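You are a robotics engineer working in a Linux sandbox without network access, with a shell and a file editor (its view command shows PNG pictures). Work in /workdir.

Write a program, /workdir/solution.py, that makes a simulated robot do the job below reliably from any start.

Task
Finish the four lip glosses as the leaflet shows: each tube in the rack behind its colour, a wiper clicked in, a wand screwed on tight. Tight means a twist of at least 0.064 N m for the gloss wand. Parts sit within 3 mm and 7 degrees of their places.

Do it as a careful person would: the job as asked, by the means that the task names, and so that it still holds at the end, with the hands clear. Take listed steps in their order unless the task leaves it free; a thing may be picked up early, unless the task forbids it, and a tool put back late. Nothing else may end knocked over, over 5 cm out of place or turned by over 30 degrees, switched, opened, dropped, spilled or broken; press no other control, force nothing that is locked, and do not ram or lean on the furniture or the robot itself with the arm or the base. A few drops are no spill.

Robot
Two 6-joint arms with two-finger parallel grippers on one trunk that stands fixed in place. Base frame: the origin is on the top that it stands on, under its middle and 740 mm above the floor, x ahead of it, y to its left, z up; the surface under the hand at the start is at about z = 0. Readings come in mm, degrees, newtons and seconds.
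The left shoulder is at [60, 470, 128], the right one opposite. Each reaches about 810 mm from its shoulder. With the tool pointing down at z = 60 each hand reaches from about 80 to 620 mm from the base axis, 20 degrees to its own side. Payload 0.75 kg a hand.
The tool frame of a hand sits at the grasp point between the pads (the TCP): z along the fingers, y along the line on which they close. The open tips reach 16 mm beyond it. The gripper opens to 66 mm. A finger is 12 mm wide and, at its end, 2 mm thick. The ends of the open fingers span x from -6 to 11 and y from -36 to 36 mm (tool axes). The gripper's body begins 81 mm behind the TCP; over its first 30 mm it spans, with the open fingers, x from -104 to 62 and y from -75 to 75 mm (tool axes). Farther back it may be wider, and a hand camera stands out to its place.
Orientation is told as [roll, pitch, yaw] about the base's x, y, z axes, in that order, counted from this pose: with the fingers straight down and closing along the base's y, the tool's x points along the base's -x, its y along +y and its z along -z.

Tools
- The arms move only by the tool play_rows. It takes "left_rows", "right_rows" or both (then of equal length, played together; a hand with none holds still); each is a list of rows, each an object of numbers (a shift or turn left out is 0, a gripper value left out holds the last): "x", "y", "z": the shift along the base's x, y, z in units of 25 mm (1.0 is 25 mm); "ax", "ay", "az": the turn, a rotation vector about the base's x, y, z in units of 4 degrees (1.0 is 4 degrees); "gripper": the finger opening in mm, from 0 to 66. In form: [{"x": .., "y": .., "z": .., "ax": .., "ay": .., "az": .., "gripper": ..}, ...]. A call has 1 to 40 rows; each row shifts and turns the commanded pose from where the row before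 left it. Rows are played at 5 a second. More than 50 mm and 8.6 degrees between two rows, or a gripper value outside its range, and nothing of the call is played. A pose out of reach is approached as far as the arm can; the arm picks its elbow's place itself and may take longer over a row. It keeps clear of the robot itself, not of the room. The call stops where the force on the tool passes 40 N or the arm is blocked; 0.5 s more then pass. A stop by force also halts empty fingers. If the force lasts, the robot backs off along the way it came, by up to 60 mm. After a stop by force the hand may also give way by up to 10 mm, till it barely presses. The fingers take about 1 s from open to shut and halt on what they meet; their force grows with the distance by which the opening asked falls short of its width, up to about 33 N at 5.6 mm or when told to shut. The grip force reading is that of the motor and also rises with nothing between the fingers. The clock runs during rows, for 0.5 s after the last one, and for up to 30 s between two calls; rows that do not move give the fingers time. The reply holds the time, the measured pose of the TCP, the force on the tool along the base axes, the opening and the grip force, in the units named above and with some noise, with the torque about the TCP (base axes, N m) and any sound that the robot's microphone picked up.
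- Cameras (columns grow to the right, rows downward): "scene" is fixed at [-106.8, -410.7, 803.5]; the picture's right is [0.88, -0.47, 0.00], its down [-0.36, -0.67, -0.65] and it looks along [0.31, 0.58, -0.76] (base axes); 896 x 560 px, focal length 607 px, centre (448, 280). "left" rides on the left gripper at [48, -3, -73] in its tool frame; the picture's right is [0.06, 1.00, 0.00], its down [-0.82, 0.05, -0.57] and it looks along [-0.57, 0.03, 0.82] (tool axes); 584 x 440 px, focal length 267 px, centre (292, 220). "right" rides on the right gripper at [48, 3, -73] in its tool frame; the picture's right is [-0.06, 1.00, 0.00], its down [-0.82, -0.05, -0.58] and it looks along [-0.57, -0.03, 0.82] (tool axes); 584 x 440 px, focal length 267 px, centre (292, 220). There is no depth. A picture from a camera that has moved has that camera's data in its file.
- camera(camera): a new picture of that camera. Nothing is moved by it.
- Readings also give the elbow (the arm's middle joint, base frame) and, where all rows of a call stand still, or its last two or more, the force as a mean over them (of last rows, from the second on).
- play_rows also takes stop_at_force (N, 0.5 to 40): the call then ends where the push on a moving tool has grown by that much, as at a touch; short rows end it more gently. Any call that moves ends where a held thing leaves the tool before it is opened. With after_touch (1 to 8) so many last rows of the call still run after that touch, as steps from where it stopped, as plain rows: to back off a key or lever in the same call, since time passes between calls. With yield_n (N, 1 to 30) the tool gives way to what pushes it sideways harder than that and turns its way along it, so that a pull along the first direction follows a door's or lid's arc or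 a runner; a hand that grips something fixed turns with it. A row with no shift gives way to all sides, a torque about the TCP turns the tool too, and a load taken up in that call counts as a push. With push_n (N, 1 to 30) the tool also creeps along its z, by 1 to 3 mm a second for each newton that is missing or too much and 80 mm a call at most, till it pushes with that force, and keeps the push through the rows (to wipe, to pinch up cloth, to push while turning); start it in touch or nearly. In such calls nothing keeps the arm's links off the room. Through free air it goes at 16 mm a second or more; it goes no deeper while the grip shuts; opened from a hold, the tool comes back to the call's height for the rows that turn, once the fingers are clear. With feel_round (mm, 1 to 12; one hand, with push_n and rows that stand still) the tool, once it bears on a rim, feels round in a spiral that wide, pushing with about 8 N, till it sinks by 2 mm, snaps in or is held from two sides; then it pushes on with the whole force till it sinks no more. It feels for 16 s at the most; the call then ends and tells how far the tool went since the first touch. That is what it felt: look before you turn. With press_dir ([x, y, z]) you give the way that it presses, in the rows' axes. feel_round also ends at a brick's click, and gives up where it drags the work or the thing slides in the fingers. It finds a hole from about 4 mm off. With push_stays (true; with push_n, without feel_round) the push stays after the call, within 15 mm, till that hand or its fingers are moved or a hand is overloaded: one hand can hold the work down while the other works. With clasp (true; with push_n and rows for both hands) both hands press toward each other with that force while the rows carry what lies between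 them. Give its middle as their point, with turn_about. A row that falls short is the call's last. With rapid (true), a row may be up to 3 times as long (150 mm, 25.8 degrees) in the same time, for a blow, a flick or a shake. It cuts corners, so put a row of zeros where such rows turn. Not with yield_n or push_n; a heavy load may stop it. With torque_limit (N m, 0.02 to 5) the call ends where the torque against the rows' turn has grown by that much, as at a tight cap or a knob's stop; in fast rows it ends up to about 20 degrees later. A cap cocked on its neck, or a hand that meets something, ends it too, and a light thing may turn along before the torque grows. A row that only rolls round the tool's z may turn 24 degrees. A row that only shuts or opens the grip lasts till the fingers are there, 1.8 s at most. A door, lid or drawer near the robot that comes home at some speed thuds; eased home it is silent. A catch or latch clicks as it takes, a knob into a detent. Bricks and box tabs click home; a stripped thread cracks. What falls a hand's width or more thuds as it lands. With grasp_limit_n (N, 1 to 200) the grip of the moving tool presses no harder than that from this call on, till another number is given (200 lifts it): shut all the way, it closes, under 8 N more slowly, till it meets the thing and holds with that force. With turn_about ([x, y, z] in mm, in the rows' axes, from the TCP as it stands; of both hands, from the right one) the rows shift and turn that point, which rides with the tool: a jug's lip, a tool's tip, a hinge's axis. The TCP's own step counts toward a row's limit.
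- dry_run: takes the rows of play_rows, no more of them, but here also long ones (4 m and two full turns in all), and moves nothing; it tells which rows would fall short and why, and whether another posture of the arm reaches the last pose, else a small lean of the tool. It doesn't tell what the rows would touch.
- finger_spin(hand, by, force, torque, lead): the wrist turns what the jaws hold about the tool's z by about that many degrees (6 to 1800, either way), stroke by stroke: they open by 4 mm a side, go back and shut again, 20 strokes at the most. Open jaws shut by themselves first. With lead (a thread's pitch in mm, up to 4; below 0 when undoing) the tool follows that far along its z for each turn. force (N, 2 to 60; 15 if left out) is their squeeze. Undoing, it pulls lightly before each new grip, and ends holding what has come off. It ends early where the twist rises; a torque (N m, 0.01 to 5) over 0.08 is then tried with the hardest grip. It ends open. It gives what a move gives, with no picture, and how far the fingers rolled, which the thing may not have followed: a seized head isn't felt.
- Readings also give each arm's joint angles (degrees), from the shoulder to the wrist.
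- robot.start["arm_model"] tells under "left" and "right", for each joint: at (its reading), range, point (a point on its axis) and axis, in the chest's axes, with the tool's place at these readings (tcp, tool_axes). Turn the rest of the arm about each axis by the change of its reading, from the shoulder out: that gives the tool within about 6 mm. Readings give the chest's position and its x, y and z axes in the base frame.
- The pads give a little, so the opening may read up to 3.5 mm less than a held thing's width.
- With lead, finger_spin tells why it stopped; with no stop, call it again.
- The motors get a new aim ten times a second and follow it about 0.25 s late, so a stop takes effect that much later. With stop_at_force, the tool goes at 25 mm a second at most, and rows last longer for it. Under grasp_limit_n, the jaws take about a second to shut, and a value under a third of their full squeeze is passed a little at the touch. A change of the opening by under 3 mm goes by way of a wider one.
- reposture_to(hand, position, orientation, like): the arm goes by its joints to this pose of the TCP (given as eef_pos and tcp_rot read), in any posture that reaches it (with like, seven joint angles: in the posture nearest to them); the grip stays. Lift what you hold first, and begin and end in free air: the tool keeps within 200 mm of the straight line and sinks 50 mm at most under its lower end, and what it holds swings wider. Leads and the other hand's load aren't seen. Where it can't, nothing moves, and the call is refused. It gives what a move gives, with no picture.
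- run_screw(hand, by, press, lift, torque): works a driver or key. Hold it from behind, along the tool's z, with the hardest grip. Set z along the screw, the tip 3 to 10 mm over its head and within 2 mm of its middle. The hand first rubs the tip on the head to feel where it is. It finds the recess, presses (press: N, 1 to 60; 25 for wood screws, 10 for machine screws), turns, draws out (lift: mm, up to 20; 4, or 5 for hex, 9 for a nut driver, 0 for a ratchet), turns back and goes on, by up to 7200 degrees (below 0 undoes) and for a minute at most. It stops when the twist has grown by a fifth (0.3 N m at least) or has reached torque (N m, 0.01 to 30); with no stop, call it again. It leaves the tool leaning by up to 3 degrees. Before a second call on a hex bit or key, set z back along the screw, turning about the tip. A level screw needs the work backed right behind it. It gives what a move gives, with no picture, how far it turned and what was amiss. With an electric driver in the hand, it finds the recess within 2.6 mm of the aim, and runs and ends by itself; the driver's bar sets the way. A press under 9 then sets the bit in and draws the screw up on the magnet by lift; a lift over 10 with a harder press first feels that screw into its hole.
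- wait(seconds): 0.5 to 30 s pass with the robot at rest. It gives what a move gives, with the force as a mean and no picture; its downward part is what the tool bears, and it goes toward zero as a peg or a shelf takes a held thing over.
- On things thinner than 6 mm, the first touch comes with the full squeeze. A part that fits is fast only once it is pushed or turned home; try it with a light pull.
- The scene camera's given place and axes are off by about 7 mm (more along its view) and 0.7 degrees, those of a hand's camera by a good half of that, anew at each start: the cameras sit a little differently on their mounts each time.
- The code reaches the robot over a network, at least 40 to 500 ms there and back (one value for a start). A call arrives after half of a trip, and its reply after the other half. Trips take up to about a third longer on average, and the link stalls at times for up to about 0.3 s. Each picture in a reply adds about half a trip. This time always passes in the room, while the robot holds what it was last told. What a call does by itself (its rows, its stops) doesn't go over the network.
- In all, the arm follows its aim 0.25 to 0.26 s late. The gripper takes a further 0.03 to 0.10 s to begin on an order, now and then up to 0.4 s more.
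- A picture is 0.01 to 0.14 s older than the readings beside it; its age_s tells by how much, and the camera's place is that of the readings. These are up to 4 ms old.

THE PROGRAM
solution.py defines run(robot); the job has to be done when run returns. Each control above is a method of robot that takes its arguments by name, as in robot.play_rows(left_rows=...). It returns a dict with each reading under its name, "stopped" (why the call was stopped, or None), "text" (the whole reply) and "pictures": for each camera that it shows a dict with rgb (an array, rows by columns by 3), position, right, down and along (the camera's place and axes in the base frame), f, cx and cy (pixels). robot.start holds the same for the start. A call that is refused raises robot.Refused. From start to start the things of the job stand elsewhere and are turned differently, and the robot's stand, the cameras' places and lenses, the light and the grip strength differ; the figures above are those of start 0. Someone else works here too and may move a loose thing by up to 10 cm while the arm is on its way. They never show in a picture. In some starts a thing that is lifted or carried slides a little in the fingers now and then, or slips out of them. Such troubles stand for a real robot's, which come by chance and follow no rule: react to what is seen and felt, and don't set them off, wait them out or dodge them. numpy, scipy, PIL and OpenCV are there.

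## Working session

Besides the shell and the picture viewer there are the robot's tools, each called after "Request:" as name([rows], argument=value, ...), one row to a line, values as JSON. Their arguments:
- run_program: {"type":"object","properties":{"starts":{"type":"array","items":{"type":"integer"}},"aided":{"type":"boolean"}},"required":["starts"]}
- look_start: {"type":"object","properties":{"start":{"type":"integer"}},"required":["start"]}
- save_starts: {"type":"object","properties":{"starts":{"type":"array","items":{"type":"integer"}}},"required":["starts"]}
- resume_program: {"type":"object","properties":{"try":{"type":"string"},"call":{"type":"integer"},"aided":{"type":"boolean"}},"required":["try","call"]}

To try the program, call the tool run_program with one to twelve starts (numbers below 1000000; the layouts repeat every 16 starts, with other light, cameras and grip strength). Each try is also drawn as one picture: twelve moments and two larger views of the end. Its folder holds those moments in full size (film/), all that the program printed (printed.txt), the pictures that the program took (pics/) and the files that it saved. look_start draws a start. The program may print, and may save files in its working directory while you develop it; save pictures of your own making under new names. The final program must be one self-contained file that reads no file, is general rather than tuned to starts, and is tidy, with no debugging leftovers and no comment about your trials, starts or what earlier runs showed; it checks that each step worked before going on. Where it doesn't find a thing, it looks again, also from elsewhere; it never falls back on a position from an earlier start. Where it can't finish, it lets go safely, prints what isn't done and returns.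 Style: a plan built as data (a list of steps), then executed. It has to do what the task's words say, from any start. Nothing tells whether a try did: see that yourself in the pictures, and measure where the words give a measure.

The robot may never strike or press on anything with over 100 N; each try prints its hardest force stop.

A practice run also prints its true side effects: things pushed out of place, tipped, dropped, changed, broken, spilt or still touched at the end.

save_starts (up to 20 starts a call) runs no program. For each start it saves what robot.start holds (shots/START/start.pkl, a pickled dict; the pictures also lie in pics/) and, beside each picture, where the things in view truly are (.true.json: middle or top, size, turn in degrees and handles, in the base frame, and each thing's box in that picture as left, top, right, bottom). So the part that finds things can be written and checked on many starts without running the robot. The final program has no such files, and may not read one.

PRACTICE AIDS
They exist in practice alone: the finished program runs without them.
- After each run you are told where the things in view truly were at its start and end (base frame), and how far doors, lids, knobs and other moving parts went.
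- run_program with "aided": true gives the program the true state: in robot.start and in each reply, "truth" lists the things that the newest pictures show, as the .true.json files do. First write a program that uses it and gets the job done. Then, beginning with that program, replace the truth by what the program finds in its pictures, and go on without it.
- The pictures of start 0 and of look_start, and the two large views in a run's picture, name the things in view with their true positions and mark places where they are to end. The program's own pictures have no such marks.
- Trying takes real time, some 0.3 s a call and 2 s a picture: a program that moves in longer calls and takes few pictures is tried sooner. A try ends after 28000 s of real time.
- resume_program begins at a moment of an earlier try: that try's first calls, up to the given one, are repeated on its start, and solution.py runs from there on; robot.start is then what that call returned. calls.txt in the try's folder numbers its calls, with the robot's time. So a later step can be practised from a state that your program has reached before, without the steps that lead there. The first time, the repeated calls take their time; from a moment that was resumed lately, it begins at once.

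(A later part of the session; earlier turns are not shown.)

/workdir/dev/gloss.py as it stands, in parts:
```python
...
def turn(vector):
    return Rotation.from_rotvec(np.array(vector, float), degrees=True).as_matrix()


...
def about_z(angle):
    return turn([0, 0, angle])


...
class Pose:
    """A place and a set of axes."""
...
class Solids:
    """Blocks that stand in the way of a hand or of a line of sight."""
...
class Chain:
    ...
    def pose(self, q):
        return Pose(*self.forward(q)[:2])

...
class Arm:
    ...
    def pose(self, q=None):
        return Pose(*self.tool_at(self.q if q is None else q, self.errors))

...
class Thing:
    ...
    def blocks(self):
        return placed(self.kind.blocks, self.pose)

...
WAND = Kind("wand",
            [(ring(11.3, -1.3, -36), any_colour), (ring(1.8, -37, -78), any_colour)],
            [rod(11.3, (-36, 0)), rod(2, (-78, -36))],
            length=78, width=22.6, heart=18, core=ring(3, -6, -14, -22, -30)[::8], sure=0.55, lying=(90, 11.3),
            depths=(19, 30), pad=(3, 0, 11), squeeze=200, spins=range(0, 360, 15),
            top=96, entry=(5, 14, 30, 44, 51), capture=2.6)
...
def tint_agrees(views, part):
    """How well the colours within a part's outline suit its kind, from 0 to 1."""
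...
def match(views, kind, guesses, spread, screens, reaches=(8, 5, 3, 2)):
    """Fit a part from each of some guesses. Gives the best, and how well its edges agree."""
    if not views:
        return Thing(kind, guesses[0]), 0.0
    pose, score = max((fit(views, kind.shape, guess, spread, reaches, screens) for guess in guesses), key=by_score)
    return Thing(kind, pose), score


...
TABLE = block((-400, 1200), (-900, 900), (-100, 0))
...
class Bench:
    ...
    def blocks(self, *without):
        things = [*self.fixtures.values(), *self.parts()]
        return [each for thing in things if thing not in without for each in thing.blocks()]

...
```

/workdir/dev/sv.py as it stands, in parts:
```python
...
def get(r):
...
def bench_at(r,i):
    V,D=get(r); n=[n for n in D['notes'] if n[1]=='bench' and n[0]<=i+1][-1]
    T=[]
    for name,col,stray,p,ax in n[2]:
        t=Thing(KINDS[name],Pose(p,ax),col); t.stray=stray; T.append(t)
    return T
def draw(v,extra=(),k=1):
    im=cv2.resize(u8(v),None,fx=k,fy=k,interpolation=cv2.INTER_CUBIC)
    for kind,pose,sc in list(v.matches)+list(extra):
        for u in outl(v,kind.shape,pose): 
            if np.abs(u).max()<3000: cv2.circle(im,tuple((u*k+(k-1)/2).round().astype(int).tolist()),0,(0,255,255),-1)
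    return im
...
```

Request:
run_program(starts=[48,49,51,52,53,54,55,58,59,60,61,62], aided=true)

```text
start 48: the program ran to its end; ended at 1577 s after 816 calls; force stops 0; side effects: none; picture: runs/019_start48/film.png
truly, at the start (base frame, mm): filling rack middle [306.0, 134.0, 14.0], turned -59.0 degrees; pink gloss tube middle [331.0, 363.0, 35.0], turned -86.0 degrees; orange gloss tube middle [324.0, 471.0, 35.0], turned -86.0 degrees; red gloss tube middle [335.0, 310.0, 35.0], turned -86.0 degrees; purple gloss tube middle [328.0, 417.0, 35.0], turned -86.0 degrees; white wiper middle [224.0, 465.0, 21.0], turned 94.0 degrees; gloss wand middle [270.0, -27.0, 39.0], turned 114.0 degrees; white wiper middle [228.0, 411.0, 21.0], turned 94.0 degrees; gloss wand middle [278.0, -120.0, 52.0], turned 93.0 degrees; white wiper middle [231.0, 357.0, 21.0], turned 94.0 degrees; gloss wand middle [281.0, -174.0, 52.0], turned 93.0 degrees; white wiper middle [235.0, 303.0, 21.0], turned 94.0 degrees; gloss wand middle [269.0, -258.0, 18.0], turned -99.0 degrees; wand tray middle [299.0, -146.0, 28.0], turned -87.0 degrees; tube tray middle [285.0, 387.0, 11.0], turned -86.0 degrees; gloss leaflet middle [547.0, 159.0, 133.0], turned -91.0 degrees
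truly, at the end (base frame, mm): filling rack middle [307.0, 133.0, 14.0], turned -59.0 degrees; pink gloss tube middle [274.0, 204.0, 35.0], turned -61.0 degrees; orange gloss tube middle [301.0, 160.0, 35.0], turned -61.0 degrees; red gloss tube middle [328.0, 116.0, 35.0], turned -152.0 degrees; purple gloss tube middle [355.0, 71.0, 35.0], turned -151.0 degrees; gloss wand middle [274.0, 204.0, 52.0], turned 143.0 degrees; gloss wand middle [328.0, 116.0, 52.0], turned 103.0 degrees; gloss wand middle [355.0, 71.0, 52.0], turned 14.0 degrees; gloss wand middle [301.0, 160.0, 52.0], turned -131.0 degrees; tube tray middle [283.0, 388.0, 11.0], turned -86.0 degrees; wand tray middle [299.0, -146.0, 28.0], turned -87.0 degrees
All four glosses are finished.
real 2181 cpu 90 robot 1577 calls 816

start 49: the program ran to its end; ended at 3337 s after 1452 calls; force stops 2, the hardest at 56 N; side effects: none; picture: runs/019_start49/film.png
truly, at the start (base frame, mm): filling rack middle [197.0, 55.0, 14.0], turned 28.0 degrees; pink gloss tube middle [298.0, 315.0, 35.0], turned -96.0 degrees; orange gloss tube middle [309.0, 422.0, 35.0], turned -96.0 degrees; red gloss tube middle [293.0, 261.0, 35.0], turned -96.0 degrees; purple gloss tube middle [304.0, 369.0, 35.0], turned -96.0 degrees; gloss wand middle [159.0, -29.0, 12.0], turned -86.0 degrees; white wiper middle [204.0, 378.0, 21.0], turned 84.0 degrees; gloss wand middle [225.0, -168.0, 52.0], turned 90.0 degrees; white wiper middle [199.0, 325.0, 21.0], turned 84.0 degrees; gloss wand middle [225.0, -222.0, 52.0], turned 90.0 degrees; white wiper middle [175.0, 253.0, 11.0], turned -46.0 degrees; gloss wand middle [225.0, -276.0, 52.0], turned 90.0 degrees; gloss leaflet middle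 [522.0, 67.0, 133.0], turned -89.0 degrees; tube tray middle [256.0, 346.0, 11.0], turned -96.0 degrees; wand tray middle [245.0, -195.0, 28.0], turned -90.0 degrees
truly, at the end (base frame, mm): filling rack middle [197.0, 55.0, 14.0], turned 27.0 degrees; pink gloss tube middle [124.0, 28.0, 35.0], turned -66.0 degrees; orange gloss tube middle [170.0, 52.0, 35.0], turned -66.0 degrees; red gloss tube middle [216.0, 75.0, 35.0], turned -155.0 degrees; purple gloss tube middle [262.0, 99.0, 35.0], turned -153.0 degrees; white wiper middle [262.0, 99.0, 62.0], turned 117.0 degrees; gloss wand middle [159.0, -23.0, 11.0], turned -78.0 degrees; gloss wand middle [216.0, 75.0, 52.0], turned 85.0 degrees; gloss wand middle [124.0, 28.0, 52.0], turned 127.0 degrees; gloss wand middle [170.0, 52.0, 52.0], turned 84.0 degrees; tube tray middle [256.0, 346.0, 11.0], turned -96.0 degrees; wand tray middle [245.0, -195.0, 28.0], turned -90.0 degrees
pink, set a wand in the tube: the right hand has no free way to [128.  30. 183.]
pink, set a wand in the tube: the right hand has no free way to [135.   7. 182.]
pink, set a wand in the tube: the right hand has no free way to [134.   7. 181.]
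purple, set a wand in the tube: the right arm was stopped: stopped in row 5 (right hand): the force on the tool passed its limit at 47 N (the readings are from after the stop); the commanded pose is now the measured one
purple, set a wand in the tube: the right arm was stopped: stopped in row 5 (right hand): the force on the tool passed its limit at 56 N (the readings are from after the stop); the commanded pose is now the measured one
purple, set a wand in the tube: no wand for the purple gloss is in the pictures
purple, set a wand in the tube: no wand for the purple gloss is in the pictures
purple, set a wand in the tube: no wand for the purple gloss is in the pictures
purple, set a wand in the tube: the right hand has no free way to [133. -20. 134.]
pink, screw the wand tight: the right hand has no free way to [126. -59. 134.]
Not done: purple, set a wand in the tube
Not done: purple, screw the wand tight
real 4672 cpu 501 robot 3337 calls 1452

start 51: the program ran to its end; ended at 1374 s after 721 calls; force stops 0; side effects: none; picture: runs/019_start51/film.png
truly, at the start (base frame, mm): filling rack middle [297.0, 11.0, 14.0], turned 56.0 degrees; pink gloss tube middle [329.0, 247.0, 35.0], turned -94.0 degrees; orange gloss tube middle [337.0, 355.0, 35.0], turned -94.0 degrees; red gloss tube middle [325.0, 193.0, 35.0], turned -94.0 degrees; purple gloss tube middle [333.0, 301.0, 35.0], turned -94.0 degrees; white wiper middle [254.0, 371.0, 11.0], turned 118.0 degrees; gloss wand middle [275.0, -164.0, 52.0], turned 90.0 degrees; white wiper middle [233.0, 309.0, 21.0], turned 86.0 degrees; gloss wand middle [275.0, -218.0, 52.0], turned 90.0 degrees; white wiper middle [229.0, 255.0, 21.0], turned 86.0 degrees; gloss wand middle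 [275.0, -272.0, 52.0], turned 90.0 degrees; white wiper middle [225.0, 201.0, 21.0], turned 86.0 degrees; gloss wand middle [322.0, -381.0, 12.0], turned 92.0 degrees; wand tray middle [295.0, -245.0, 28.0], turned -90.0 degrees; gloss leaflet middle [559.0, 17.0, 133.0], turned -90.0 degrees; tube tray middle [286.0, 277.0, 11.0], turned -94.0 degrees
truly, at the end (base frame, mm): filling rack middle [298.0, 11.0, 14.0], turned 55.0 degrees; pink gloss tube middle [246.0, -48.0, 35.0], turned -37.0 degrees; orange gloss tube middle [275.0, -5.0, 35.0], turned -38.0 degrees; red gloss tube middle [305.0, 38.0, 35.0], turned -126.0 degrees; purple gloss tube middle [335.0, 80.0, 35.0], turned -128.0 degrees; gloss wand middle [305.0, 38.0, 52.0], turned 83.0 degrees; gloss wand middle [275.0, -5.0, 52.0], turned 97.0 degrees; gloss wand middle [335.0, 80.0, 52.0], turned 112.0 degrees; gloss wand middle [246.0, -48.0, 52.0], turned 4.0 degrees; tube tray middle [286.0, 278.0, 11.0], turned -95.0 degrees; wand tray middle [295.0, -245.0, 28.0], turned -90.0 degrees
All four glosses are finished.
real 1931 cpu 107 robot 1374 calls 721

start 52: the program ran to its end; ended at 1468 s after 698 calls; force stops 0; side effects: none; picture: runs/019_start52/film.png
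truly, at the start (base frame, mm): filling rack middle [353.0, 129.0, 14.0], turned 161.0 degrees; pink gloss tube middle [392.0, 387.0, 35.0], turned -89.0 degrees; orange gloss tube middle [390.0, 495.0, 35.0], turned -89.0 degrees; red gloss tube middle [393.0, 333.0, 35.0], turned -89.0 degrees; purple gloss tube middle [391.0, 441.0, 35.0], turned -89.0 degrees; gloss wand middle [294.0, -84.0, 17.0], turned 121.0 degrees; gloss wand middle [286.0, -142.0, 52.0], turned 100.0 degrees; gloss wand middle [295.0, -195.0, 52.0], turned 100.0 degrees; gloss wand middle [305.0, -249.0, 52.0], turned 100.0 degrees; tube tray middle [346.0, 413.0, 11.0], turned -89.0 degrees; wand tray middle [310.0, -165.0, 28.0], turned -80.0 degrees; gloss leaflet middle [612.0, 117.0, 133.0], turned -89.0 degrees
truly, at the end (base frame, mm): filling rack middle [353.0, 128.0, 14.0], turned 162.0 degrees; pink gloss tube middle [424.0, 95.0, 35.0], turned -21.0 degrees; orange gloss tube middle [375.0, 111.0, 35.0], turned 159.0 degrees; red gloss tube middle [325.0, 128.0, 35.0], turned -111.0 degrees; purple gloss tube middle [276.0, 144.0, 35.0], turned -111.0 degrees; gloss wand middle [276.0, 144.0, 52.0], turned -18.0 degrees; gloss wand middle [424.0, 95.0, 52.0], turned 114.0 degrees; gloss wand middle [375.0, 111.0, 52.0], turned -171.0 degrees; gloss wand middle [325.0, 128.0, 52.0], turned -156.0 degrees; tube tray middle [345.0, 413.0, 11.0], turned -89.0 degrees; wand tray middle [310.0, -166.0, 28.0], turned -80.0 degrees
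purple, set a wand in the tube: the wand is not where it was seen
All four glosses are finished.
real 1998 cpu 146 robot 1468 calls 698

start 53: the program ran to its end; ended at 1651 s after 802 calls; force stops 0; side effects: none; picture: runs/019_start53/film.png
truly, at the start (base frame, mm): filling rack middle [214.0, -14.0, 14.0], turned -20.0 degrees; pink gloss tube middle [386.0, 226.0, 35.0], turned -93.0 degrees; orange gloss tube middle [392.0, 334.0, 35.0], turned -93.0 degrees; red gloss tube middle [384.0, 172.0, 35.0], turned -93.0 degrees; purple gloss tube middle [389.0, 280.0, 35.0], turned -93.0 degrees; white wiper middle [292.0, 339.0, 21.0], turned 87.0 degrees; gloss wand middle [336.0, -144.0, 12.0], turned -8.0 degrees; white wiper middle [289.0, 285.0, 21.0], turned 87.0 degrees; gloss wand middle [329.0, -263.0, 52.0], turned 88.0 degrees; white wiper middle [286.0, 231.0, 21.0], turned 87.0 degrees; gloss wand middle [327.0, -317.0, 52.0], turned 88.0 degrees; white wiper middle [284.0, 177.0, 21.0], turned 87.0 degrees; gloss wand middle [324.0, -371.0, 52.0], turned 88.0 degrees; wand tray middle [348.0, -291.0, 28.0], turned -92.0 degrees; tube tray middle [343.0, 255.0, 11.0], turned -93.0 degrees; gloss leaflet middle [600.0, -83.0, 133.0], turned -92.0 degrees
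truly, at the end (base frame, mm): filling rack middle [215.0, -13.0, 14.0], turned -20.0 degrees; pink gloss tube middle [144.0, 21.0, 35.0], turned -112.0 degrees; orange gloss tube middle [193.0, 4.0, 35.0], turned -112.0 degrees; red gloss tube middle [242.0, -14.0, 35.0], turned -111.0 degrees; purple gloss tube middle [292.0, -31.0, 35.0], turned -110.0 degrees; gloss wand middle [292.0, -31.0, 52.0], turned -47.0 degrees; gloss wand middle [242.0, -14.0, 52.0], turned 24.0 degrees; gloss wand middle [144.0, 21.0, 52.0], turned 157.0 degrees; gloss wand middle [193.0, 4.0, 52.0], turned 38.0 degrees; wand tray middle [348.0, -291.0, 28.0], turned -92.0 degrees; tube tray middle [340.0, 257.0, 11.0], turned -92.0 degrees
All four glosses are finished.
real 2246 cpu 139 robot 1651 calls 802

start 54: the program ran to its end; ended at 1305 s after 642 calls; force stops 0; side effects: none; picture: runs/019_start54/film.png
truly, at the start (base frame, mm): filling rack middle [291.0, 97.0, 14.0], turned -90.0 degrees; pink gloss tube middle [326.0, 369.0, 35.0], turned -88.0 degrees; orange gloss tube middle [323.0, 477.0, 35.0], turned -88.0 degrees; red gloss tube middle [327.0, 315.0, 35.0], turned -88.0 degrees; purple gloss tube middle [324.0, 423.0, 35.0], turned -88.0 degrees; white wiper middle [223.0, 474.0, 21.0], turned 92.0 degrees; gloss wand middle [267.0, -62.0, 52.0], turned 90.0 degrees; white wiper middle [224.0, 420.0, 21.0], turned 92.0 degrees; gloss wand middle [267.0, -116.0, 52.0], turned 90.0 degrees; white wiper middle [226.0, 366.0, 21.0], turned 92.0 degrees; gloss wand middle [267.0, -170.0, 52.0], turned 90.0 degrees; white wiper middle [227.0, 312.0, 21.0], turned 92.0 degrees; gloss wand middle [321.0, -303.0, 12.0], turned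 108.0 degrees; wand tray middle [287.0, -143.0, 28.0], turned -90.0 degrees; gloss leaflet middle [524.0, 96.0, 133.0], turned -90.0 degrees; tube tray middle [280.0, 395.0, 11.0], turned -88.0 degrees
truly, at the end (base frame, mm): filling rack middle [291.0, 96.0, 14.0], turned -90.0 degrees; pink gloss tube middle [300.0, 174.0, 35.0], turned -93.0 degrees; orange gloss tube middle [300.0, 122.0, 35.0], turned -93.0 degrees; red gloss tube middle [300.0, 70.0, 35.0], turned 177.0 degrees; purple gloss tube middle [300.0, 18.0, 35.0], turned 178.0 degrees; gloss wand middle [300.0, 122.0, 52.0], turned 57.0 degrees; gloss wand middle [300.0, 70.0, 52.0], turned 86.0 degrees; gloss wand middle [300.0, 18.0, 52.0], turned 103.0 degrees; gloss wand middle [300.0, 174.0, 52.0], turned 58.0 degrees; tube tray middle [279.0, 395.0, 11.0], turned -89.0 degrees; wand tray middle [286.0, -143.0, 28.0], turned -90.0 degrees
pink, set a wand in the tube: the rack is not where it was seen
All four glosses are finished.
real 1854 cpu 111 robot 1305 calls 642

start 55: the program ran to its end; ended at 1698 s after 711 calls; force stops 1, the hardest at 40 N; side effects: none; picture: runs/019_start55/film.png
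truly, at the start (base frame, mm): filling rack middle [269.0, 8.0, 14.0], turned -92.0 degrees; pink gloss tube middle [346.0, 289.0, 35.0], turned -83.0 degrees; orange gloss tube middle [333.0, 396.0, 35.0], turned -83.0 degrees; red gloss tube middle [353.0, 235.0, 35.0], turned -83.0 degrees; purple gloss tube middle [339.0, 343.0, 35.0], turned -83.0 degrees; white wiper middle [236.0, 410.0, 12.0], turned 16.0 degrees; gloss wand middle [270.0, -185.0, 52.0], turned 87.0 degrees; white wiper middle [240.0, 330.0, 21.0], turned 97.0 degrees; gloss wand middle [255.0, -242.0, 17.0], turned 88.0 degrees; white wiper middle [247.0, 277.0, 21.0], turned 97.0 degrees; gloss wand middle [265.0, -293.0, 52.0], turned 87.0 degrees; white wiper middle [253.0, 223.0, 21.0], turned 97.0 degrees; gloss wand middle [262.0, -347.0, 52.0], turned 87.0 degrees; wand tray middle [286.0, -267.0, 28.0], turned -93.0 degrees; gloss leaflet middle [570.0, -86.0, 133.0], turned -92.0 degrees; tube tray middle [298.0, 310.0, 11.0], turned -83.0 degrees
truly, at the end (base frame, mm): filling rack middle [269.0, 8.0, 14.0], turned -92.0 degrees; pink gloss tube middle [281.0, 86.0, 35.0], turned -95.0 degrees; orange gloss tube middle [279.0, 34.0, 35.0], turned -94.0 degrees; red gloss tube middle [277.0, -18.0, 35.0], turned -94.0 degrees; purple gloss tube middle [276.0, -70.0, 35.0], turned 175.0 degrees; gloss wand middle [276.0, -70.0, 52.0], turned 115.0 degrees; gloss wand middle [281.0, 86.0, 52.0], turned 112.0 degrees; gloss wand middle [279.0, 34.0, 52.0], turned 116.0 degrees; gloss wand middle [277.0, -18.0, 52.0], turned 146.0 degrees; tube tray middle [299.0, 310.0, 11.0], turned -83.0 degrees; wand tray middle [285.0, -267.0, 28.0], turned -93.0 degrees
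purple, set a wiper in the neck: the left arm was stopped: stopped in row 2 (left hand): the force on the tool passed its limit at 40 N (the readings are from after the stop); the commanded pose is now the measured one
purple, set a wiper in the neck: the fingers shut to 4.6 mm, not on the wiper
All four glosses are finished.
real 2242 cpu 136 robot 1698 calls 711

start 58: the program ran to its end; ended at 1952 s after 795 calls; force stops 0; side effects: none; picture: runs/019_start58/film.png
truly, at the start (base frame, mm): filling rack middle [263.0, 45.0, 14.0], turned 22.0 degrees; pink gloss tube middle [332.0, 253.0, 35.0], turned -87.0 degrees; orange gloss tube middle [327.0, 361.0, 35.0], turned -87.0 degrees; red gloss tube middle [334.0, 199.0, 35.0], turned -87.0 degrees; purple gloss tube middle [330.0, 307.0, 35.0], turned -87.0 degrees; gloss wand middle [312.0, -84.0, 12.0], turned -87.0 degrees; white wiper middle [230.0, 302.0, 21.0], turned 93.0 degrees; gloss wand middle [246.0, -246.0, 52.0], turned 77.0 degrees; white wiper middle [232.0, 248.0, 21.0], turned 93.0 degrees; gloss wand middle [234.0, -299.0, 52.0], turned 77.0 degrees; white wiper middle [234.0, 195.0, 21.0], turned 93.0 degrees; gloss wand middle [221.0, -352.0, 52.0], turned 77.0 degrees; tube tray middle [286.0, 278.0, 11.0], turned -87.0 degrees; gloss leaflet middle [536.0, -100.0, 133.0], turned -85.0 degrees; wand tray middle [260.0, -277.0, 28.0], turned -103.0 degrees
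truly, at the end (base frame, mm): filling rack middle [263.0, 44.0, 14.0], turned 22.0 degrees; pink gloss tube middle [187.0, 24.0, 35.0], turned -71.0 degrees; orange gloss tube middle [235.0, 43.0, 35.0], turned -70.0 degrees; red gloss tube middle [284.0, 62.0, 35.0], turned -161.0 degrees; purple gloss tube middle [332.0, 81.0, 35.0], turned -161.0 degrees; gloss wand middle [332.0, 81.0, 52.0], turned 48.0 degrees; gloss wand middle [235.0, 43.0, 52.0], turned 65.0 degrees; gloss wand middle [187.0, 24.0, 52.0], turned 49.0 degrees; gloss wand middle [284.0, 62.0, 52.0], turned 79.0 degrees; wand tray middle [259.0, -277.0, 28.0], turned -103.0 degrees; tube tray middle [285.0, 278.0, 11.0], turned -88.0 degrees
purple, set a wand in the tube: no hand can bring a wand to the purple pocket
purple, set a wand in the tube: no wand for the purple gloss is in the pictures
purple, set a wand in the tube: no wand for the purple gloss is in the pictures
All four glosses are finished.
real 2644 cpu 293 robot 1952 calls 795

start 59: the program ran to its end; ended at 1652 s after 734 calls; force stops 0; side effects: none; picture: runs/019_start59/film.png
truly, at the start (base frame, mm): filling rack middle [273.0, 6.0, 14.0], turned 63.0 degrees; pink gloss tube middle [350.0, 240.0, 35.0], turned -86.0 degrees; orange gloss tube middle [343.0, 348.0, 35.0], turned -86.0 degrees; red gloss tube middle [353.0, 186.0, 35.0], turned -86.0 degrees; purple gloss tube middle [346.0, 294.0, 35.0], turned -86.0 degrees; white wiper middle [226.0, 360.0, 11.0], turned -135.0 degrees; gloss wand middle [275.0, -164.0, 52.0], turned 90.0 degrees; white wiper middle [247.0, 288.0, 21.0], turned 94.0 degrees; gloss wand middle [275.0, -218.0, 52.0], turned 90.0 degrees; white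 wiper middle [250.0, 234.0, 21.0], turned 94.0 degrees; gloss wand middle [275.0, -272.0, 52.0], turned 90.0 degrees; white wiper middle [253.0, 180.0, 21.0], turned 94.0 degrees; gloss wand middle [223.0, -376.0, 12.0], turned -77.0 degrees; tube tray middle [303.0, 264.0, 11.0], turned -86.0 degrees; wand tray middle [295.0, -245.0, 28.0], turned -90.0 degrees; gloss leaflet middle [562.0, 21.0, 133.0], turned -89.0 degrees
truly, at the end (base frame, mm): filling rack middle [274.0, 6.0, 14.0], turned 62.0 degrees; pink gloss tube middle [230.0, -59.0, 35.0], turned -30.0 degrees; orange gloss tube middle [254.0, -13.0, 35.0], turned -31.0 degrees; red gloss tube middle [278.0, 33.0, 35.0], turned -30.0 degrees; purple gloss tube middle [302.0, 79.0, 35.0], turned -120.0 degrees; gloss wand middle [230.0, -59.0, 52.0], turned 89.0 degrees; gloss wand middle [254.0, -13.0, 52.0], turned 104.0 degrees; gloss wand middle [278.0, 33.0, 52.0], turned 121.0 degrees; gloss wand middle [302.0, 79.0, 52.0], turned -92.0 degrees; tube tray middle [303.0, 265.0, 11.0], turned -86.0 degrees; wand tray middle [295.0, -245.0, 28.0], turned -90.0 degrees
purple, set a wand in the tube: no hand can bring a wand to the purple pocket
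All four glosses are finished.
real 2280 cpu 228 robot 1652 calls 734

start 60: the program ran to its end; ended at 1842 s after 819 calls; force stops 0; side effects: none; picture: runs/019_start60/film.png
truly, at the start (base frame, mm): filling rack middle [248.0, 14.0, 14.0], turned 45.0 degrees; pink gloss tube middle [322.0, 252.0, 35.0], turned -87.0 degrees; orange gloss tube middle [316.0, 360.0, 35.0], turned -87.0 degrees; red gloss tube middle [324.0, 198.0, 35.0], turned -87.0 degrees; purple gloss tube middle [319.0, 306.0, 35.0], turned -87.0 degrees; white wiper middle [216.0, 355.0, 21.0], turned 93.0 degrees; gloss wand middle [290.0, -156.0, 52.0], turned 83.0 degrees; white wiper middle [233.0, 281.0, 12.0], turned 19.0 degrees; gloss wand middle [284.0, -209.0, 52.0], turned 83.0 degrees; white wiper middle [222.0, 247.0, 21.0], turned 93.0 degrees; gloss wand middle [277.0, -263.0, 52.0], turned 83.0 degrees; white wiper middle [225.0, 193.0, 21.0], turned 93.0 degrees; gloss wand middle [270.0, -317.0, 52.0], turned 83.0 degrees; tube tray middle [275.0, 277.0, 11.0], turned -87.0 degrees; wand tray middle [300.0, -239.0, 28.0], turned -97.0 degrees; gloss leaflet middle [559.0, -73.0, 133.0], turned -92.0 degrees
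truly, at the end (base frame, mm): filling rack middle [248.0, 13.0, 14.0], turned 45.0 degrees; pink gloss tube middle [187.0, -36.0, 35.0], turned -137.0 degrees; orange gloss tube middle [224.0, 1.0, 35.0], turned -47.0 degrees; red gloss tube middle [260.0, 38.0, 35.0], turned -48.0 degrees; purple gloss tube middle [297.0, 75.0, 35.0], turned -138.0 degrees; gloss wand middle [297.0, 75.0, 52.0], turned 87.0 degrees; gloss wand middle [187.0, -36.0, 52.0], turned 88.0 degrees; gloss wand middle [224.0, 1.0, 52.0], turned 72.0 degrees; gloss wand middle [260.0, 38.0, 52.0], turned 106.0 degrees; tube tray middle [275.0, 277.0, 11.0], turned -87.0 degrees; wand tray middle [300.0, -239.0, 28.0], turned -97.0 degrees
All four glosses are finished.
real 2492 cpu 104 robot 1842 calls 819

start 61: the program ran to its end; ended at 2229 s after 889 calls; force stops 0; side effects: none; picture: runs/019_start61/film.png
truly, at the start (base frame, mm): filling rack middle [294.0, 31.0, 14.0], turned 132.0 degrees; pink gloss tube middle [323.0, 244.0, 35.0], turned -88.0 degrees; orange gloss tube middle [319.0, 352.0, 35.0], turned -88.0 degrees; red gloss tube middle [325.0, 190.0, 35.0], turned -88.0 degrees; purple gloss tube middle [321.0, 298.0, 35.0], turned -88.0 degrees; white wiper middle [219.0, 348.0, 21.0], turned 92.0 degrees; gloss wand middle [276.0, -181.0, 52.0], turned 85.0 degrees; white wiper middle [221.0, 294.0, 21.0], turned 92.0 degrees; gloss wand middle [271.0, -235.0, 52.0], turned 85.0 degrees; white wiper middle [223.0, 240.0, 21.0], turned 92.0 degrees; gloss wand middle [266.0, -289.0, 52.0], turned 85.0 degrees; white wiper middle [226.0, 186.0, 21.0], turned 92.0 degrees; gloss wand middle [296.0, -409.0, 12.0], turned 70.0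 degrees; gloss leaflet middle [535.0, 48.0, 133.0], turned -89.0 degrees; wand tray middle [288.0, -263.0, 28.0], turned -95.0 degrees; tube tray middle [277.0, 269.0, 11.0], turned -88.0 degrees
truly, at the end (base frame, mm): filling rack middle [294.0, 30.0, 14.0], turned 131.0 degrees; pink gloss tube middle [339.0, -34.0, 35.0], turned -51.0 degrees; orange gloss tube middle [304.0, 5.0, 35.0], turned -51.0 degrees; red gloss tube middle [270.0, 44.0, 35.0], turned -52.0 degrees; purple gloss tube middle [236.0, 82.0, 35.0], turned -139.0 degrees; white wiper middle [236.0, 82.0, 62.0], turned 117.0 degrees; gloss wand middle [270.0, 44.0, 52.0], turned 141.0 degrees; gloss wand middle [304.0, 5.0, 52.0], turned 143.0 degrees; gloss wand middle [339.0, -34.0, 52.0], turned 174.0 degrees; gloss wand middle [296.0, -409.0, 12.0], turned 70.0 degrees; tube tray middle [276.0, 270.0, 11.0], turned -88.0 degrees; wand tray middle [288.0, -263.0, 28.0], turned -95.0 degrees
purple, set a wand in the tube: no wand for the purple gloss is in the pictures
purple, set a wand in the tube: no wand for the purple gloss is in the pictures
purple, set a wand in the tube: no wand for the purple gloss is in the pictures
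purple, set a wand in the tube: no wand for the purple gloss is in the pictures
purple, set a wand in the tube: no wand for the purple gloss is in the pictures
purple, set a wand in the tube: no wand for the purple gloss is in the pictures
Not done: purple, set a wand in the tube
Not done: purple, screw the wand tight
real 2789 cpu 252 robot 2229 calls 889

start 62: the program ran to its end; ended at 1850 s after 850 calls; force stops 0; side effects: none; picture: runs/019_start62/film.png
truly, at the start (base frame, mm): filling rack middle [267.0, -23.0, 14.0], turned 148.0 degrees; pink gloss tube middle [332.0, 293.0, 35.0], turned -99.0 degrees; orange gloss tube middle [349.0, 399.0, 35.0], turned -99.0 degrees; red gloss tube middle [324.0, 239.0, 35.0], turned -99.0 degrees; purple gloss tube middle [340.0, 346.0, 35.0], turned -99.0 degrees; gloss wand middle [275.0, -165.0, 52.0], turned 91.0 degrees; white wiper middle [242.0, 361.0, 21.0], turned 81.0 degrees; gloss wand middle [276.0, -219.0, 52.0], turned 91.0 degrees; white wiper middle [233.0, 308.0, 21.0], turned 81.0 degrees; gloss wand middle [277.0, -273.0, 52.0], turned 91.0 degrees; white wiper middle [225.0, 255.0, 21.0], turned 81.0 degrees; gloss wand middle [274.0, -369.0, 38.0], turned 40.0 degrees; wand tray middle [297.0, -245.0, 28.0], turned -89.0 degrees; gloss leaflet middle [561.0, 9.0, 133.0], turned -87.0 degrees; tube tray middle [292.0, 326.0, 11.0], turned -99.0 degrees
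truly, at the end (base frame, mm): filling rack middle [268.0, -23.0, 14.0], turned 148.0 degrees; pink gloss tube middle [329.0, -72.0, 35.0], turned -35.0 degrees; orange gloss tube middle [285.0, -44.0, 35.0], turned -35.0 degrees; red gloss tube middle [241.0, -17.0, 35.0], turned 145.0 degrees; purple gloss tube middle [197.0, 11.0, 35.0], turned 145.0 degrees; gloss wand middle [285.0, -44.0, 52.0], turned 175.0 degrees; gloss wand middle [241.0, -17.0, 52.0], turned -170.0 degrees; gloss wand middle [197.0, 11.0, 52.0], turned -171.0 degrees; gloss wand middle [329.0, -72.0, 52.0], turned -86.0 degrees; tube tray middle [291.0, 327.0, 11.0], turned -99.0 degrees; wand tray middle [297.0, -245.0, 28.0], turned -89.0 degrees
All four glosses are finished.
real 2520 cpu 99 robot 1850 calls 850
```

```bash
cd /workdir/dev; grep -n -E "survey|examine|match_stray|RAISED|choose_grasp.*wand" ../runs/019_start61/trace.txt | cut -c1-190 | head -50
```

```text
1:   0      0 survey  0
2:  52    144   match_stray -> [<wand  [ 338.3 -423.1    9.2] ax[ 0.94 -0.33 -0.04] err[ 5.6 -1.  -1.2] tilt91> 0.89]
3:  52    144   match_stray -> [<wand  [ 303.2 -411.1    9.5] ax[-0.95  0.31 -0.02] err[ 44.3 -14.2  -1.6] tilt91> 0.49]
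4:  52    144   match_stray -> [<wand  [ 320.4 -414.1   60.2] ax[ 0.29 -0.08  0.95] err[13.1 -2.1 11. ] tilt91> 0.27]
5:  52    144   match_stray -> [<wand  [ 181.8 -547.9   94.2] ax[ 0.91 -0.42  0.03] err[-149.7 -122.6   81.2] tilt91> 0.07]
6:  52    144   match_stray -> [<wand  [ 338.4 -423.     9.3] ax[ 0.94 -0.33 -0.04] err[ 5.6 -1.  -1.1] tilt91> 0.88]
31:  52    144   match_stray -> [<wand  [ 168.6 -548.1   87.3] ax[ 0.86 -0.5  -0.04] err[-161.1 -119.6   77. ] tilt91> 0.14]
32:  52    144   examine  wand [ 321.4 -417.    10. ]
33:  60    195     match_stray -> [<wand  [ 302.8 -410.3   11. ] ax[-0.95  0.32  0.  ] err[ 43.7 -13.9  -1.2] tilt91> 0.49]
34:  60    195   examine -> 3 views, last loose <wand  [ 274.1 -235.5   90.3] ax[0. 0. 1.] err[ 3.1 -0.5 -0.7] tilt0>
35:  60    195   match_stray -> [<wand  [ 338.1 -423.3   11.8] ax[ 0.93 -0.36  0.04] err[ 5.8 -0.1 -1.7] tilt91> 0.56]
36:  60    195   match_stray -> [<wand  [333.5   9.1  30.4] ax[ 0.53 -0.81  0.26] err[ 37.  221.7 -31.6] tilt0> 0.05]
37:  60    195   match_stray -> [<wand  [265.9  84.7  30.1] ax[-0.73  0.67  0.15] err[ 18.3 239.6 -27.7] tilt0> 0.06]
38:  60    195   match_stray -> [<wand  [372.8 -36.4  27.2] ax[ 0.48 -0.88  0.05] err[ 78.  178.7 -26.6] tilt0> 0.03]
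39:  60    195   match_stray -> [<wand  [ 317.2 -408.8   49.4] ax[0.05 0.05 1.  ] err[19.1 -1.6 -1.5] tilt91> 0.25]
40:  60    195   match_stray -> [<wand  [ 326.8 -420.6   39.9] ax[-0.07 -0.06  1.  ] err[ 33.5  -9.2 -10.9] tilt91> 0.29]
41:  60    195 survey -> 
296: 394    831   choose_grasp -> cost 3.4 right <wand  [ 269.9 -289.2   90.4] ax[0. 0. 1.] err[ 3.9 -0.2 -0.6] tilt0> lean -0 spin 135 n1 open 34
332: 461    949   choose_grasp -> cost 4.5 right <wand  [ 274.1 -235.5   90.3] ax[0. 0. 1.] err[ 3.1 -0.5 -0.7] tilt0> lean 10 spin 135 n1 open 34
354: 496   1011   choose_grasp -> cost 5.5 right <wand  [ 278.6 -181.5   90.3] ax[0. 0. 1.] err[ 2.6 -0.5 -0.7] tilt0> lean 10 spin 135 n1 open 34
376: 536   1079   choose_grasp RAISED Trouble('no wand for the purple gloss is in the pictures')
377: 536   1079 mount RAISED Trouble('no wand for the purple gloss is in the pictures')
378: 536   1079 survey  0
379: 570   1165   match_stray -> [<wand  [ 338.2 -422.7    9.6] ax[ 0.94 -0.33 -0.04] err[ 5.5 -0.7 -0.7] tilt91> 0.87]
380: 570   1165   match_stray -> [<wand  [ 338.1 -422.6   10.1] ax[ 0.94 -0.33 -0.04] err[ 5.4 -0.6 -0.3] tilt91> 0.88]
381: 570   1165   match_stray -> [<wand  [ 317.8 -413.6   41.1] ax[0.15 0.02 0.99] err[15.8 -5.4 -9.4] tilt91> 0.36]
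406: 570   1165   match_stray -> [<wand  [ 187.6 -548.7   95.2] ax[ 0.79 -0.6   0.1 ] err[-139.4 -116.2   79.3] tilt91> 0.07]
407: 570   1165   match_stray -> [<wand  [ 159.7 -550.4   85.9] ax[-0. -1.  0.] err[-136.3 -102.4   73.9] tilt91> 0.00]
408: 570   1165   match_stray -> [<wand  [ 307.2 -411.3   74.9] ax[ 0.43 -0.85  0.32] err[-5.4 30.7 50.3] tilt91> 0.12]
409: 570   1165   examine  wand [ 321.2 -416.6   10.8]
410: 577   1201     match_stray -> [<wand  [ 337.7 -423.4   10.7] ax[ 0.92 -0.39 -0.02] err[ 5.8  0.9 -0.4] tilt91> 0.52]
411: 577   1201   examine -> 3 views, last loose 
412: 577   1201   match_stray -> [<wand  [ 337.6 -423.5   10.6] ax[ 0.92 -0.39 -0.03] err[ 5.8  0.8 -0.3] tilt91> 0.55]
413: 577   1201   match_stray -> [<wand  [303.7  41.9  31.7] ax[-0.83  0.56  0.06] err[ 31.   15.1 -27.8] tilt0> 0.11]
414: 577   1201   match_stray -> [<wand  [288.9  68.5  28.2] ax[-0.42  0.91  0.04] err[  0.3  28.1 -30.4] tilt0> 0.06]
415: 577   1201   match_stray -> [<wand  [ 316.2 -406.7   45.8] ax[0.13 0.22 0.97] err[15.3 -6.4 -3.9] tilt91> 0.24]
416: 577   1201   match_stray -> [<wand  [370.3 -41.5  40.8] ax[ 0.46 -0.88  0.07] err[ 12.3  25.9 -18.9] tilt0> 0.29]
417: 577   1201   match_stray -> [<wand  [336.8  26.   47.5] ax[0.8  0.26 0.54] err[  0.5  11.  -30.5] tilt0> 0.22]
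418: 577   1201 survey -> 
426: 577   1201   choose_grasp RAISED Trouble('no wand for the purple gloss is in the pictures')
427: 577   1201 mount RAISED Trouble('no wand for the purple gloss is in the pictures')
428: 577   1201 survey  20
429: 611   1297   match_stray -> [<wand  [ 338.  -422.4   10.3] ax[ 0.94 -0.33 -0.02] err[ 5.2 -0.6 -0.7] tilt91> 0.85]
430: 611   1297   match_stray -> [<wand  [ 334.1 -425.8    4.5] ax[ 0.76 -0.53 -0.38] err[8.6 3.8 7.5] tilt91> 0.42]
431: 611   1297   match_stray -> [<wand  [ 338.  -422.4   10.3] ax[ 0.94 -0.33 -0.02] err[ 5.2 -0.6 -0.8] tilt91> 0.85]
456: 611   1297   match_stray -> [<wand  [ 150.1 -556.7   91.7] ax[ 0.95 -0.21 -0.22] err[-183.1 -139.6   88.1] tilt91> 0.58]
457: 611   1297   match_stray -> [<wand  [ 321.7 -418.5   48.1] ax[ 0.63 -0.78 -0.02] err[ 1.3 20.9 36.9] tilt91> 0.24]
458: 611   1297   match_stray -> [<wand  [ 128.  -562.1   80.1] ax[-0. -1.  0.] err[-168.  -114.1   68.1] tilt91> 0.00]
459: 611   1297   examine  wand [ 321.  -416.5   10.7]
460: 618   1331     match_stray -> [<wand  [ 302.6 -410.2   10.9] ax[-0.95  0.32  0.  ] err[ 43.5 -13.8  -1.2] tilt91> 0.51]
```

View /workdir/runs/019_start61/film.png

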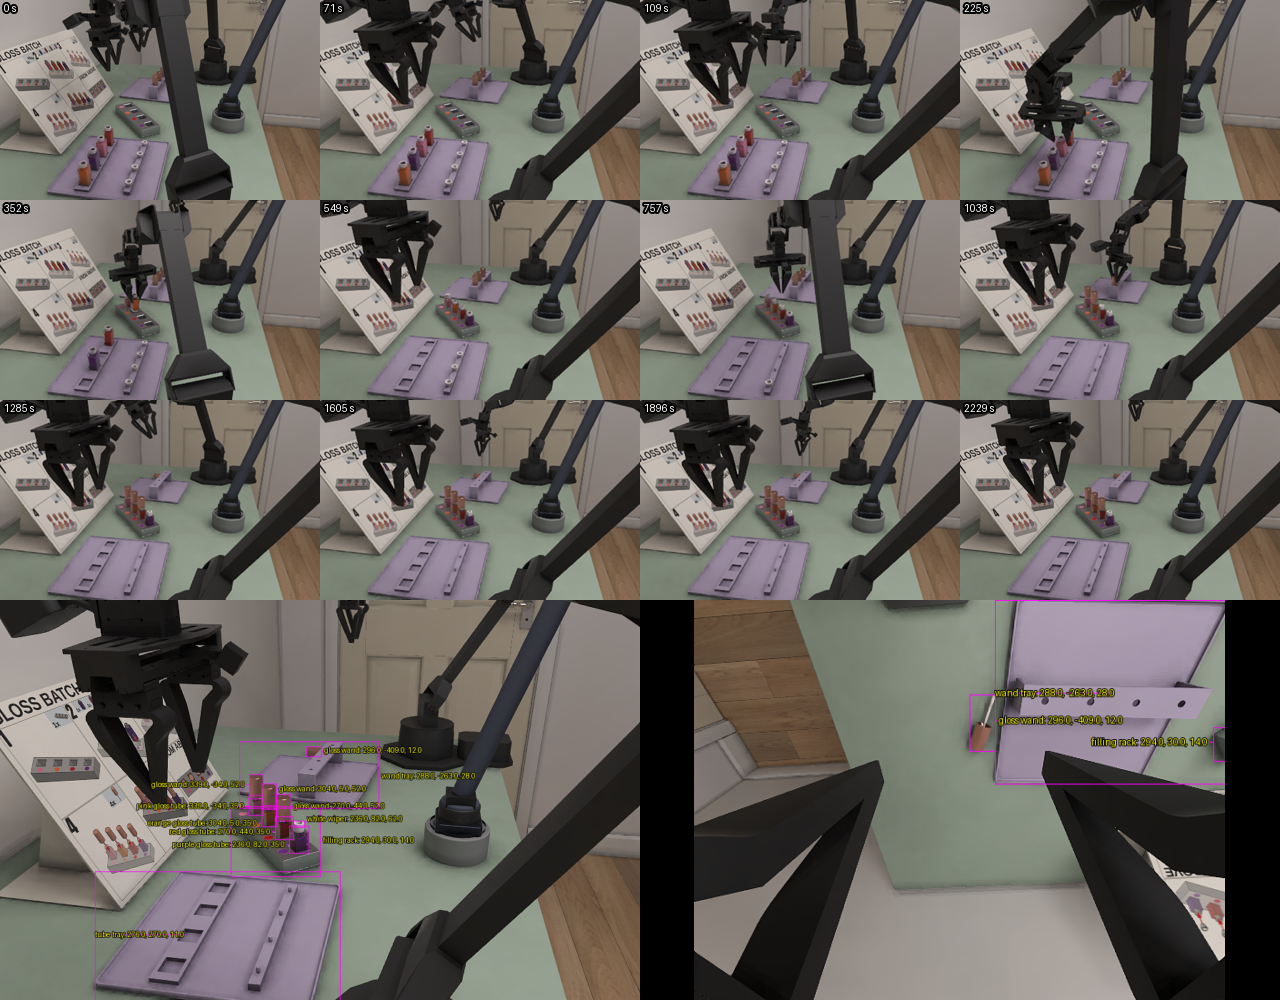

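```bash
cd /workdir/dev; export OMP_NUM_THREADS=1; cat > t50.py <<'EOF'
from sv import *
V,D=get('019_start61'); ids=[i for i in V if 52<i<=60]+[i for i in V if 570<i<=577]; print(ids)
T=bench_at('019_start61',61); scr=Solids([TABLE]+[b for t in T for b in t.blocks()])
g=Pose([338.3,-423.1,10],about_z(-19.3)@turn([0,90,0])); ims=[]
for i in ids:
    v=V[i]; p,s=match([v],WAND,[g],[4,4,4,12,12,0],scr); print(i,v.arm.name,v.q.round(),p.pose.place,p.pose.axis,s,tint_agrees([v],p))
    ims.append(draw(v,[(WAND,g,0)],0.75))
cv2.imwrite('/tmp/s.png',np.vstack([np.hstack(ims[:3]),np.hstack(ims[3:6])])[...,::-1])
EOF
python t50.py
```

```text
[54, 56, 59, 571, 573, 576]
54 right [ 12.  -7. 116.   1.  78. -17.] [ 338.4  -422.99   14.07] [ 0.94 -0.33  0.03] 0.8491268456647647 1
56 right [ 35.  -3. 115. -18.  85. 130.] [ 338.84 -422.3    10.69] [ 0.95 -0.31 -0.  ] 0.8023650461375815 1
59 right [ -12.   -0.  112.   21.   87. -136.] [ 338.41 -424.08   13.28] [ 0.94 -0.35  0.01] 0.856210681898888 1
571 right [ 12. -24. 132.   0.  63.  13.] [ 337.53 -422.63   11.8 ] [ 0.94 -0.33 -0.02] 0.8596581346101897 1
573 right [ 27.   5. 105. -10.  93. 149.] [ 338.36 -421.14   12.38] [ 0.96 -0.28  0.03] 0.8368251782293957 1
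576 right [ -12.   -0.  112.   21.   87. -136.] [ 338.31 -424.03   12.98] [ 0.94 -0.35  0.02] 0.8309074108132011 1
```

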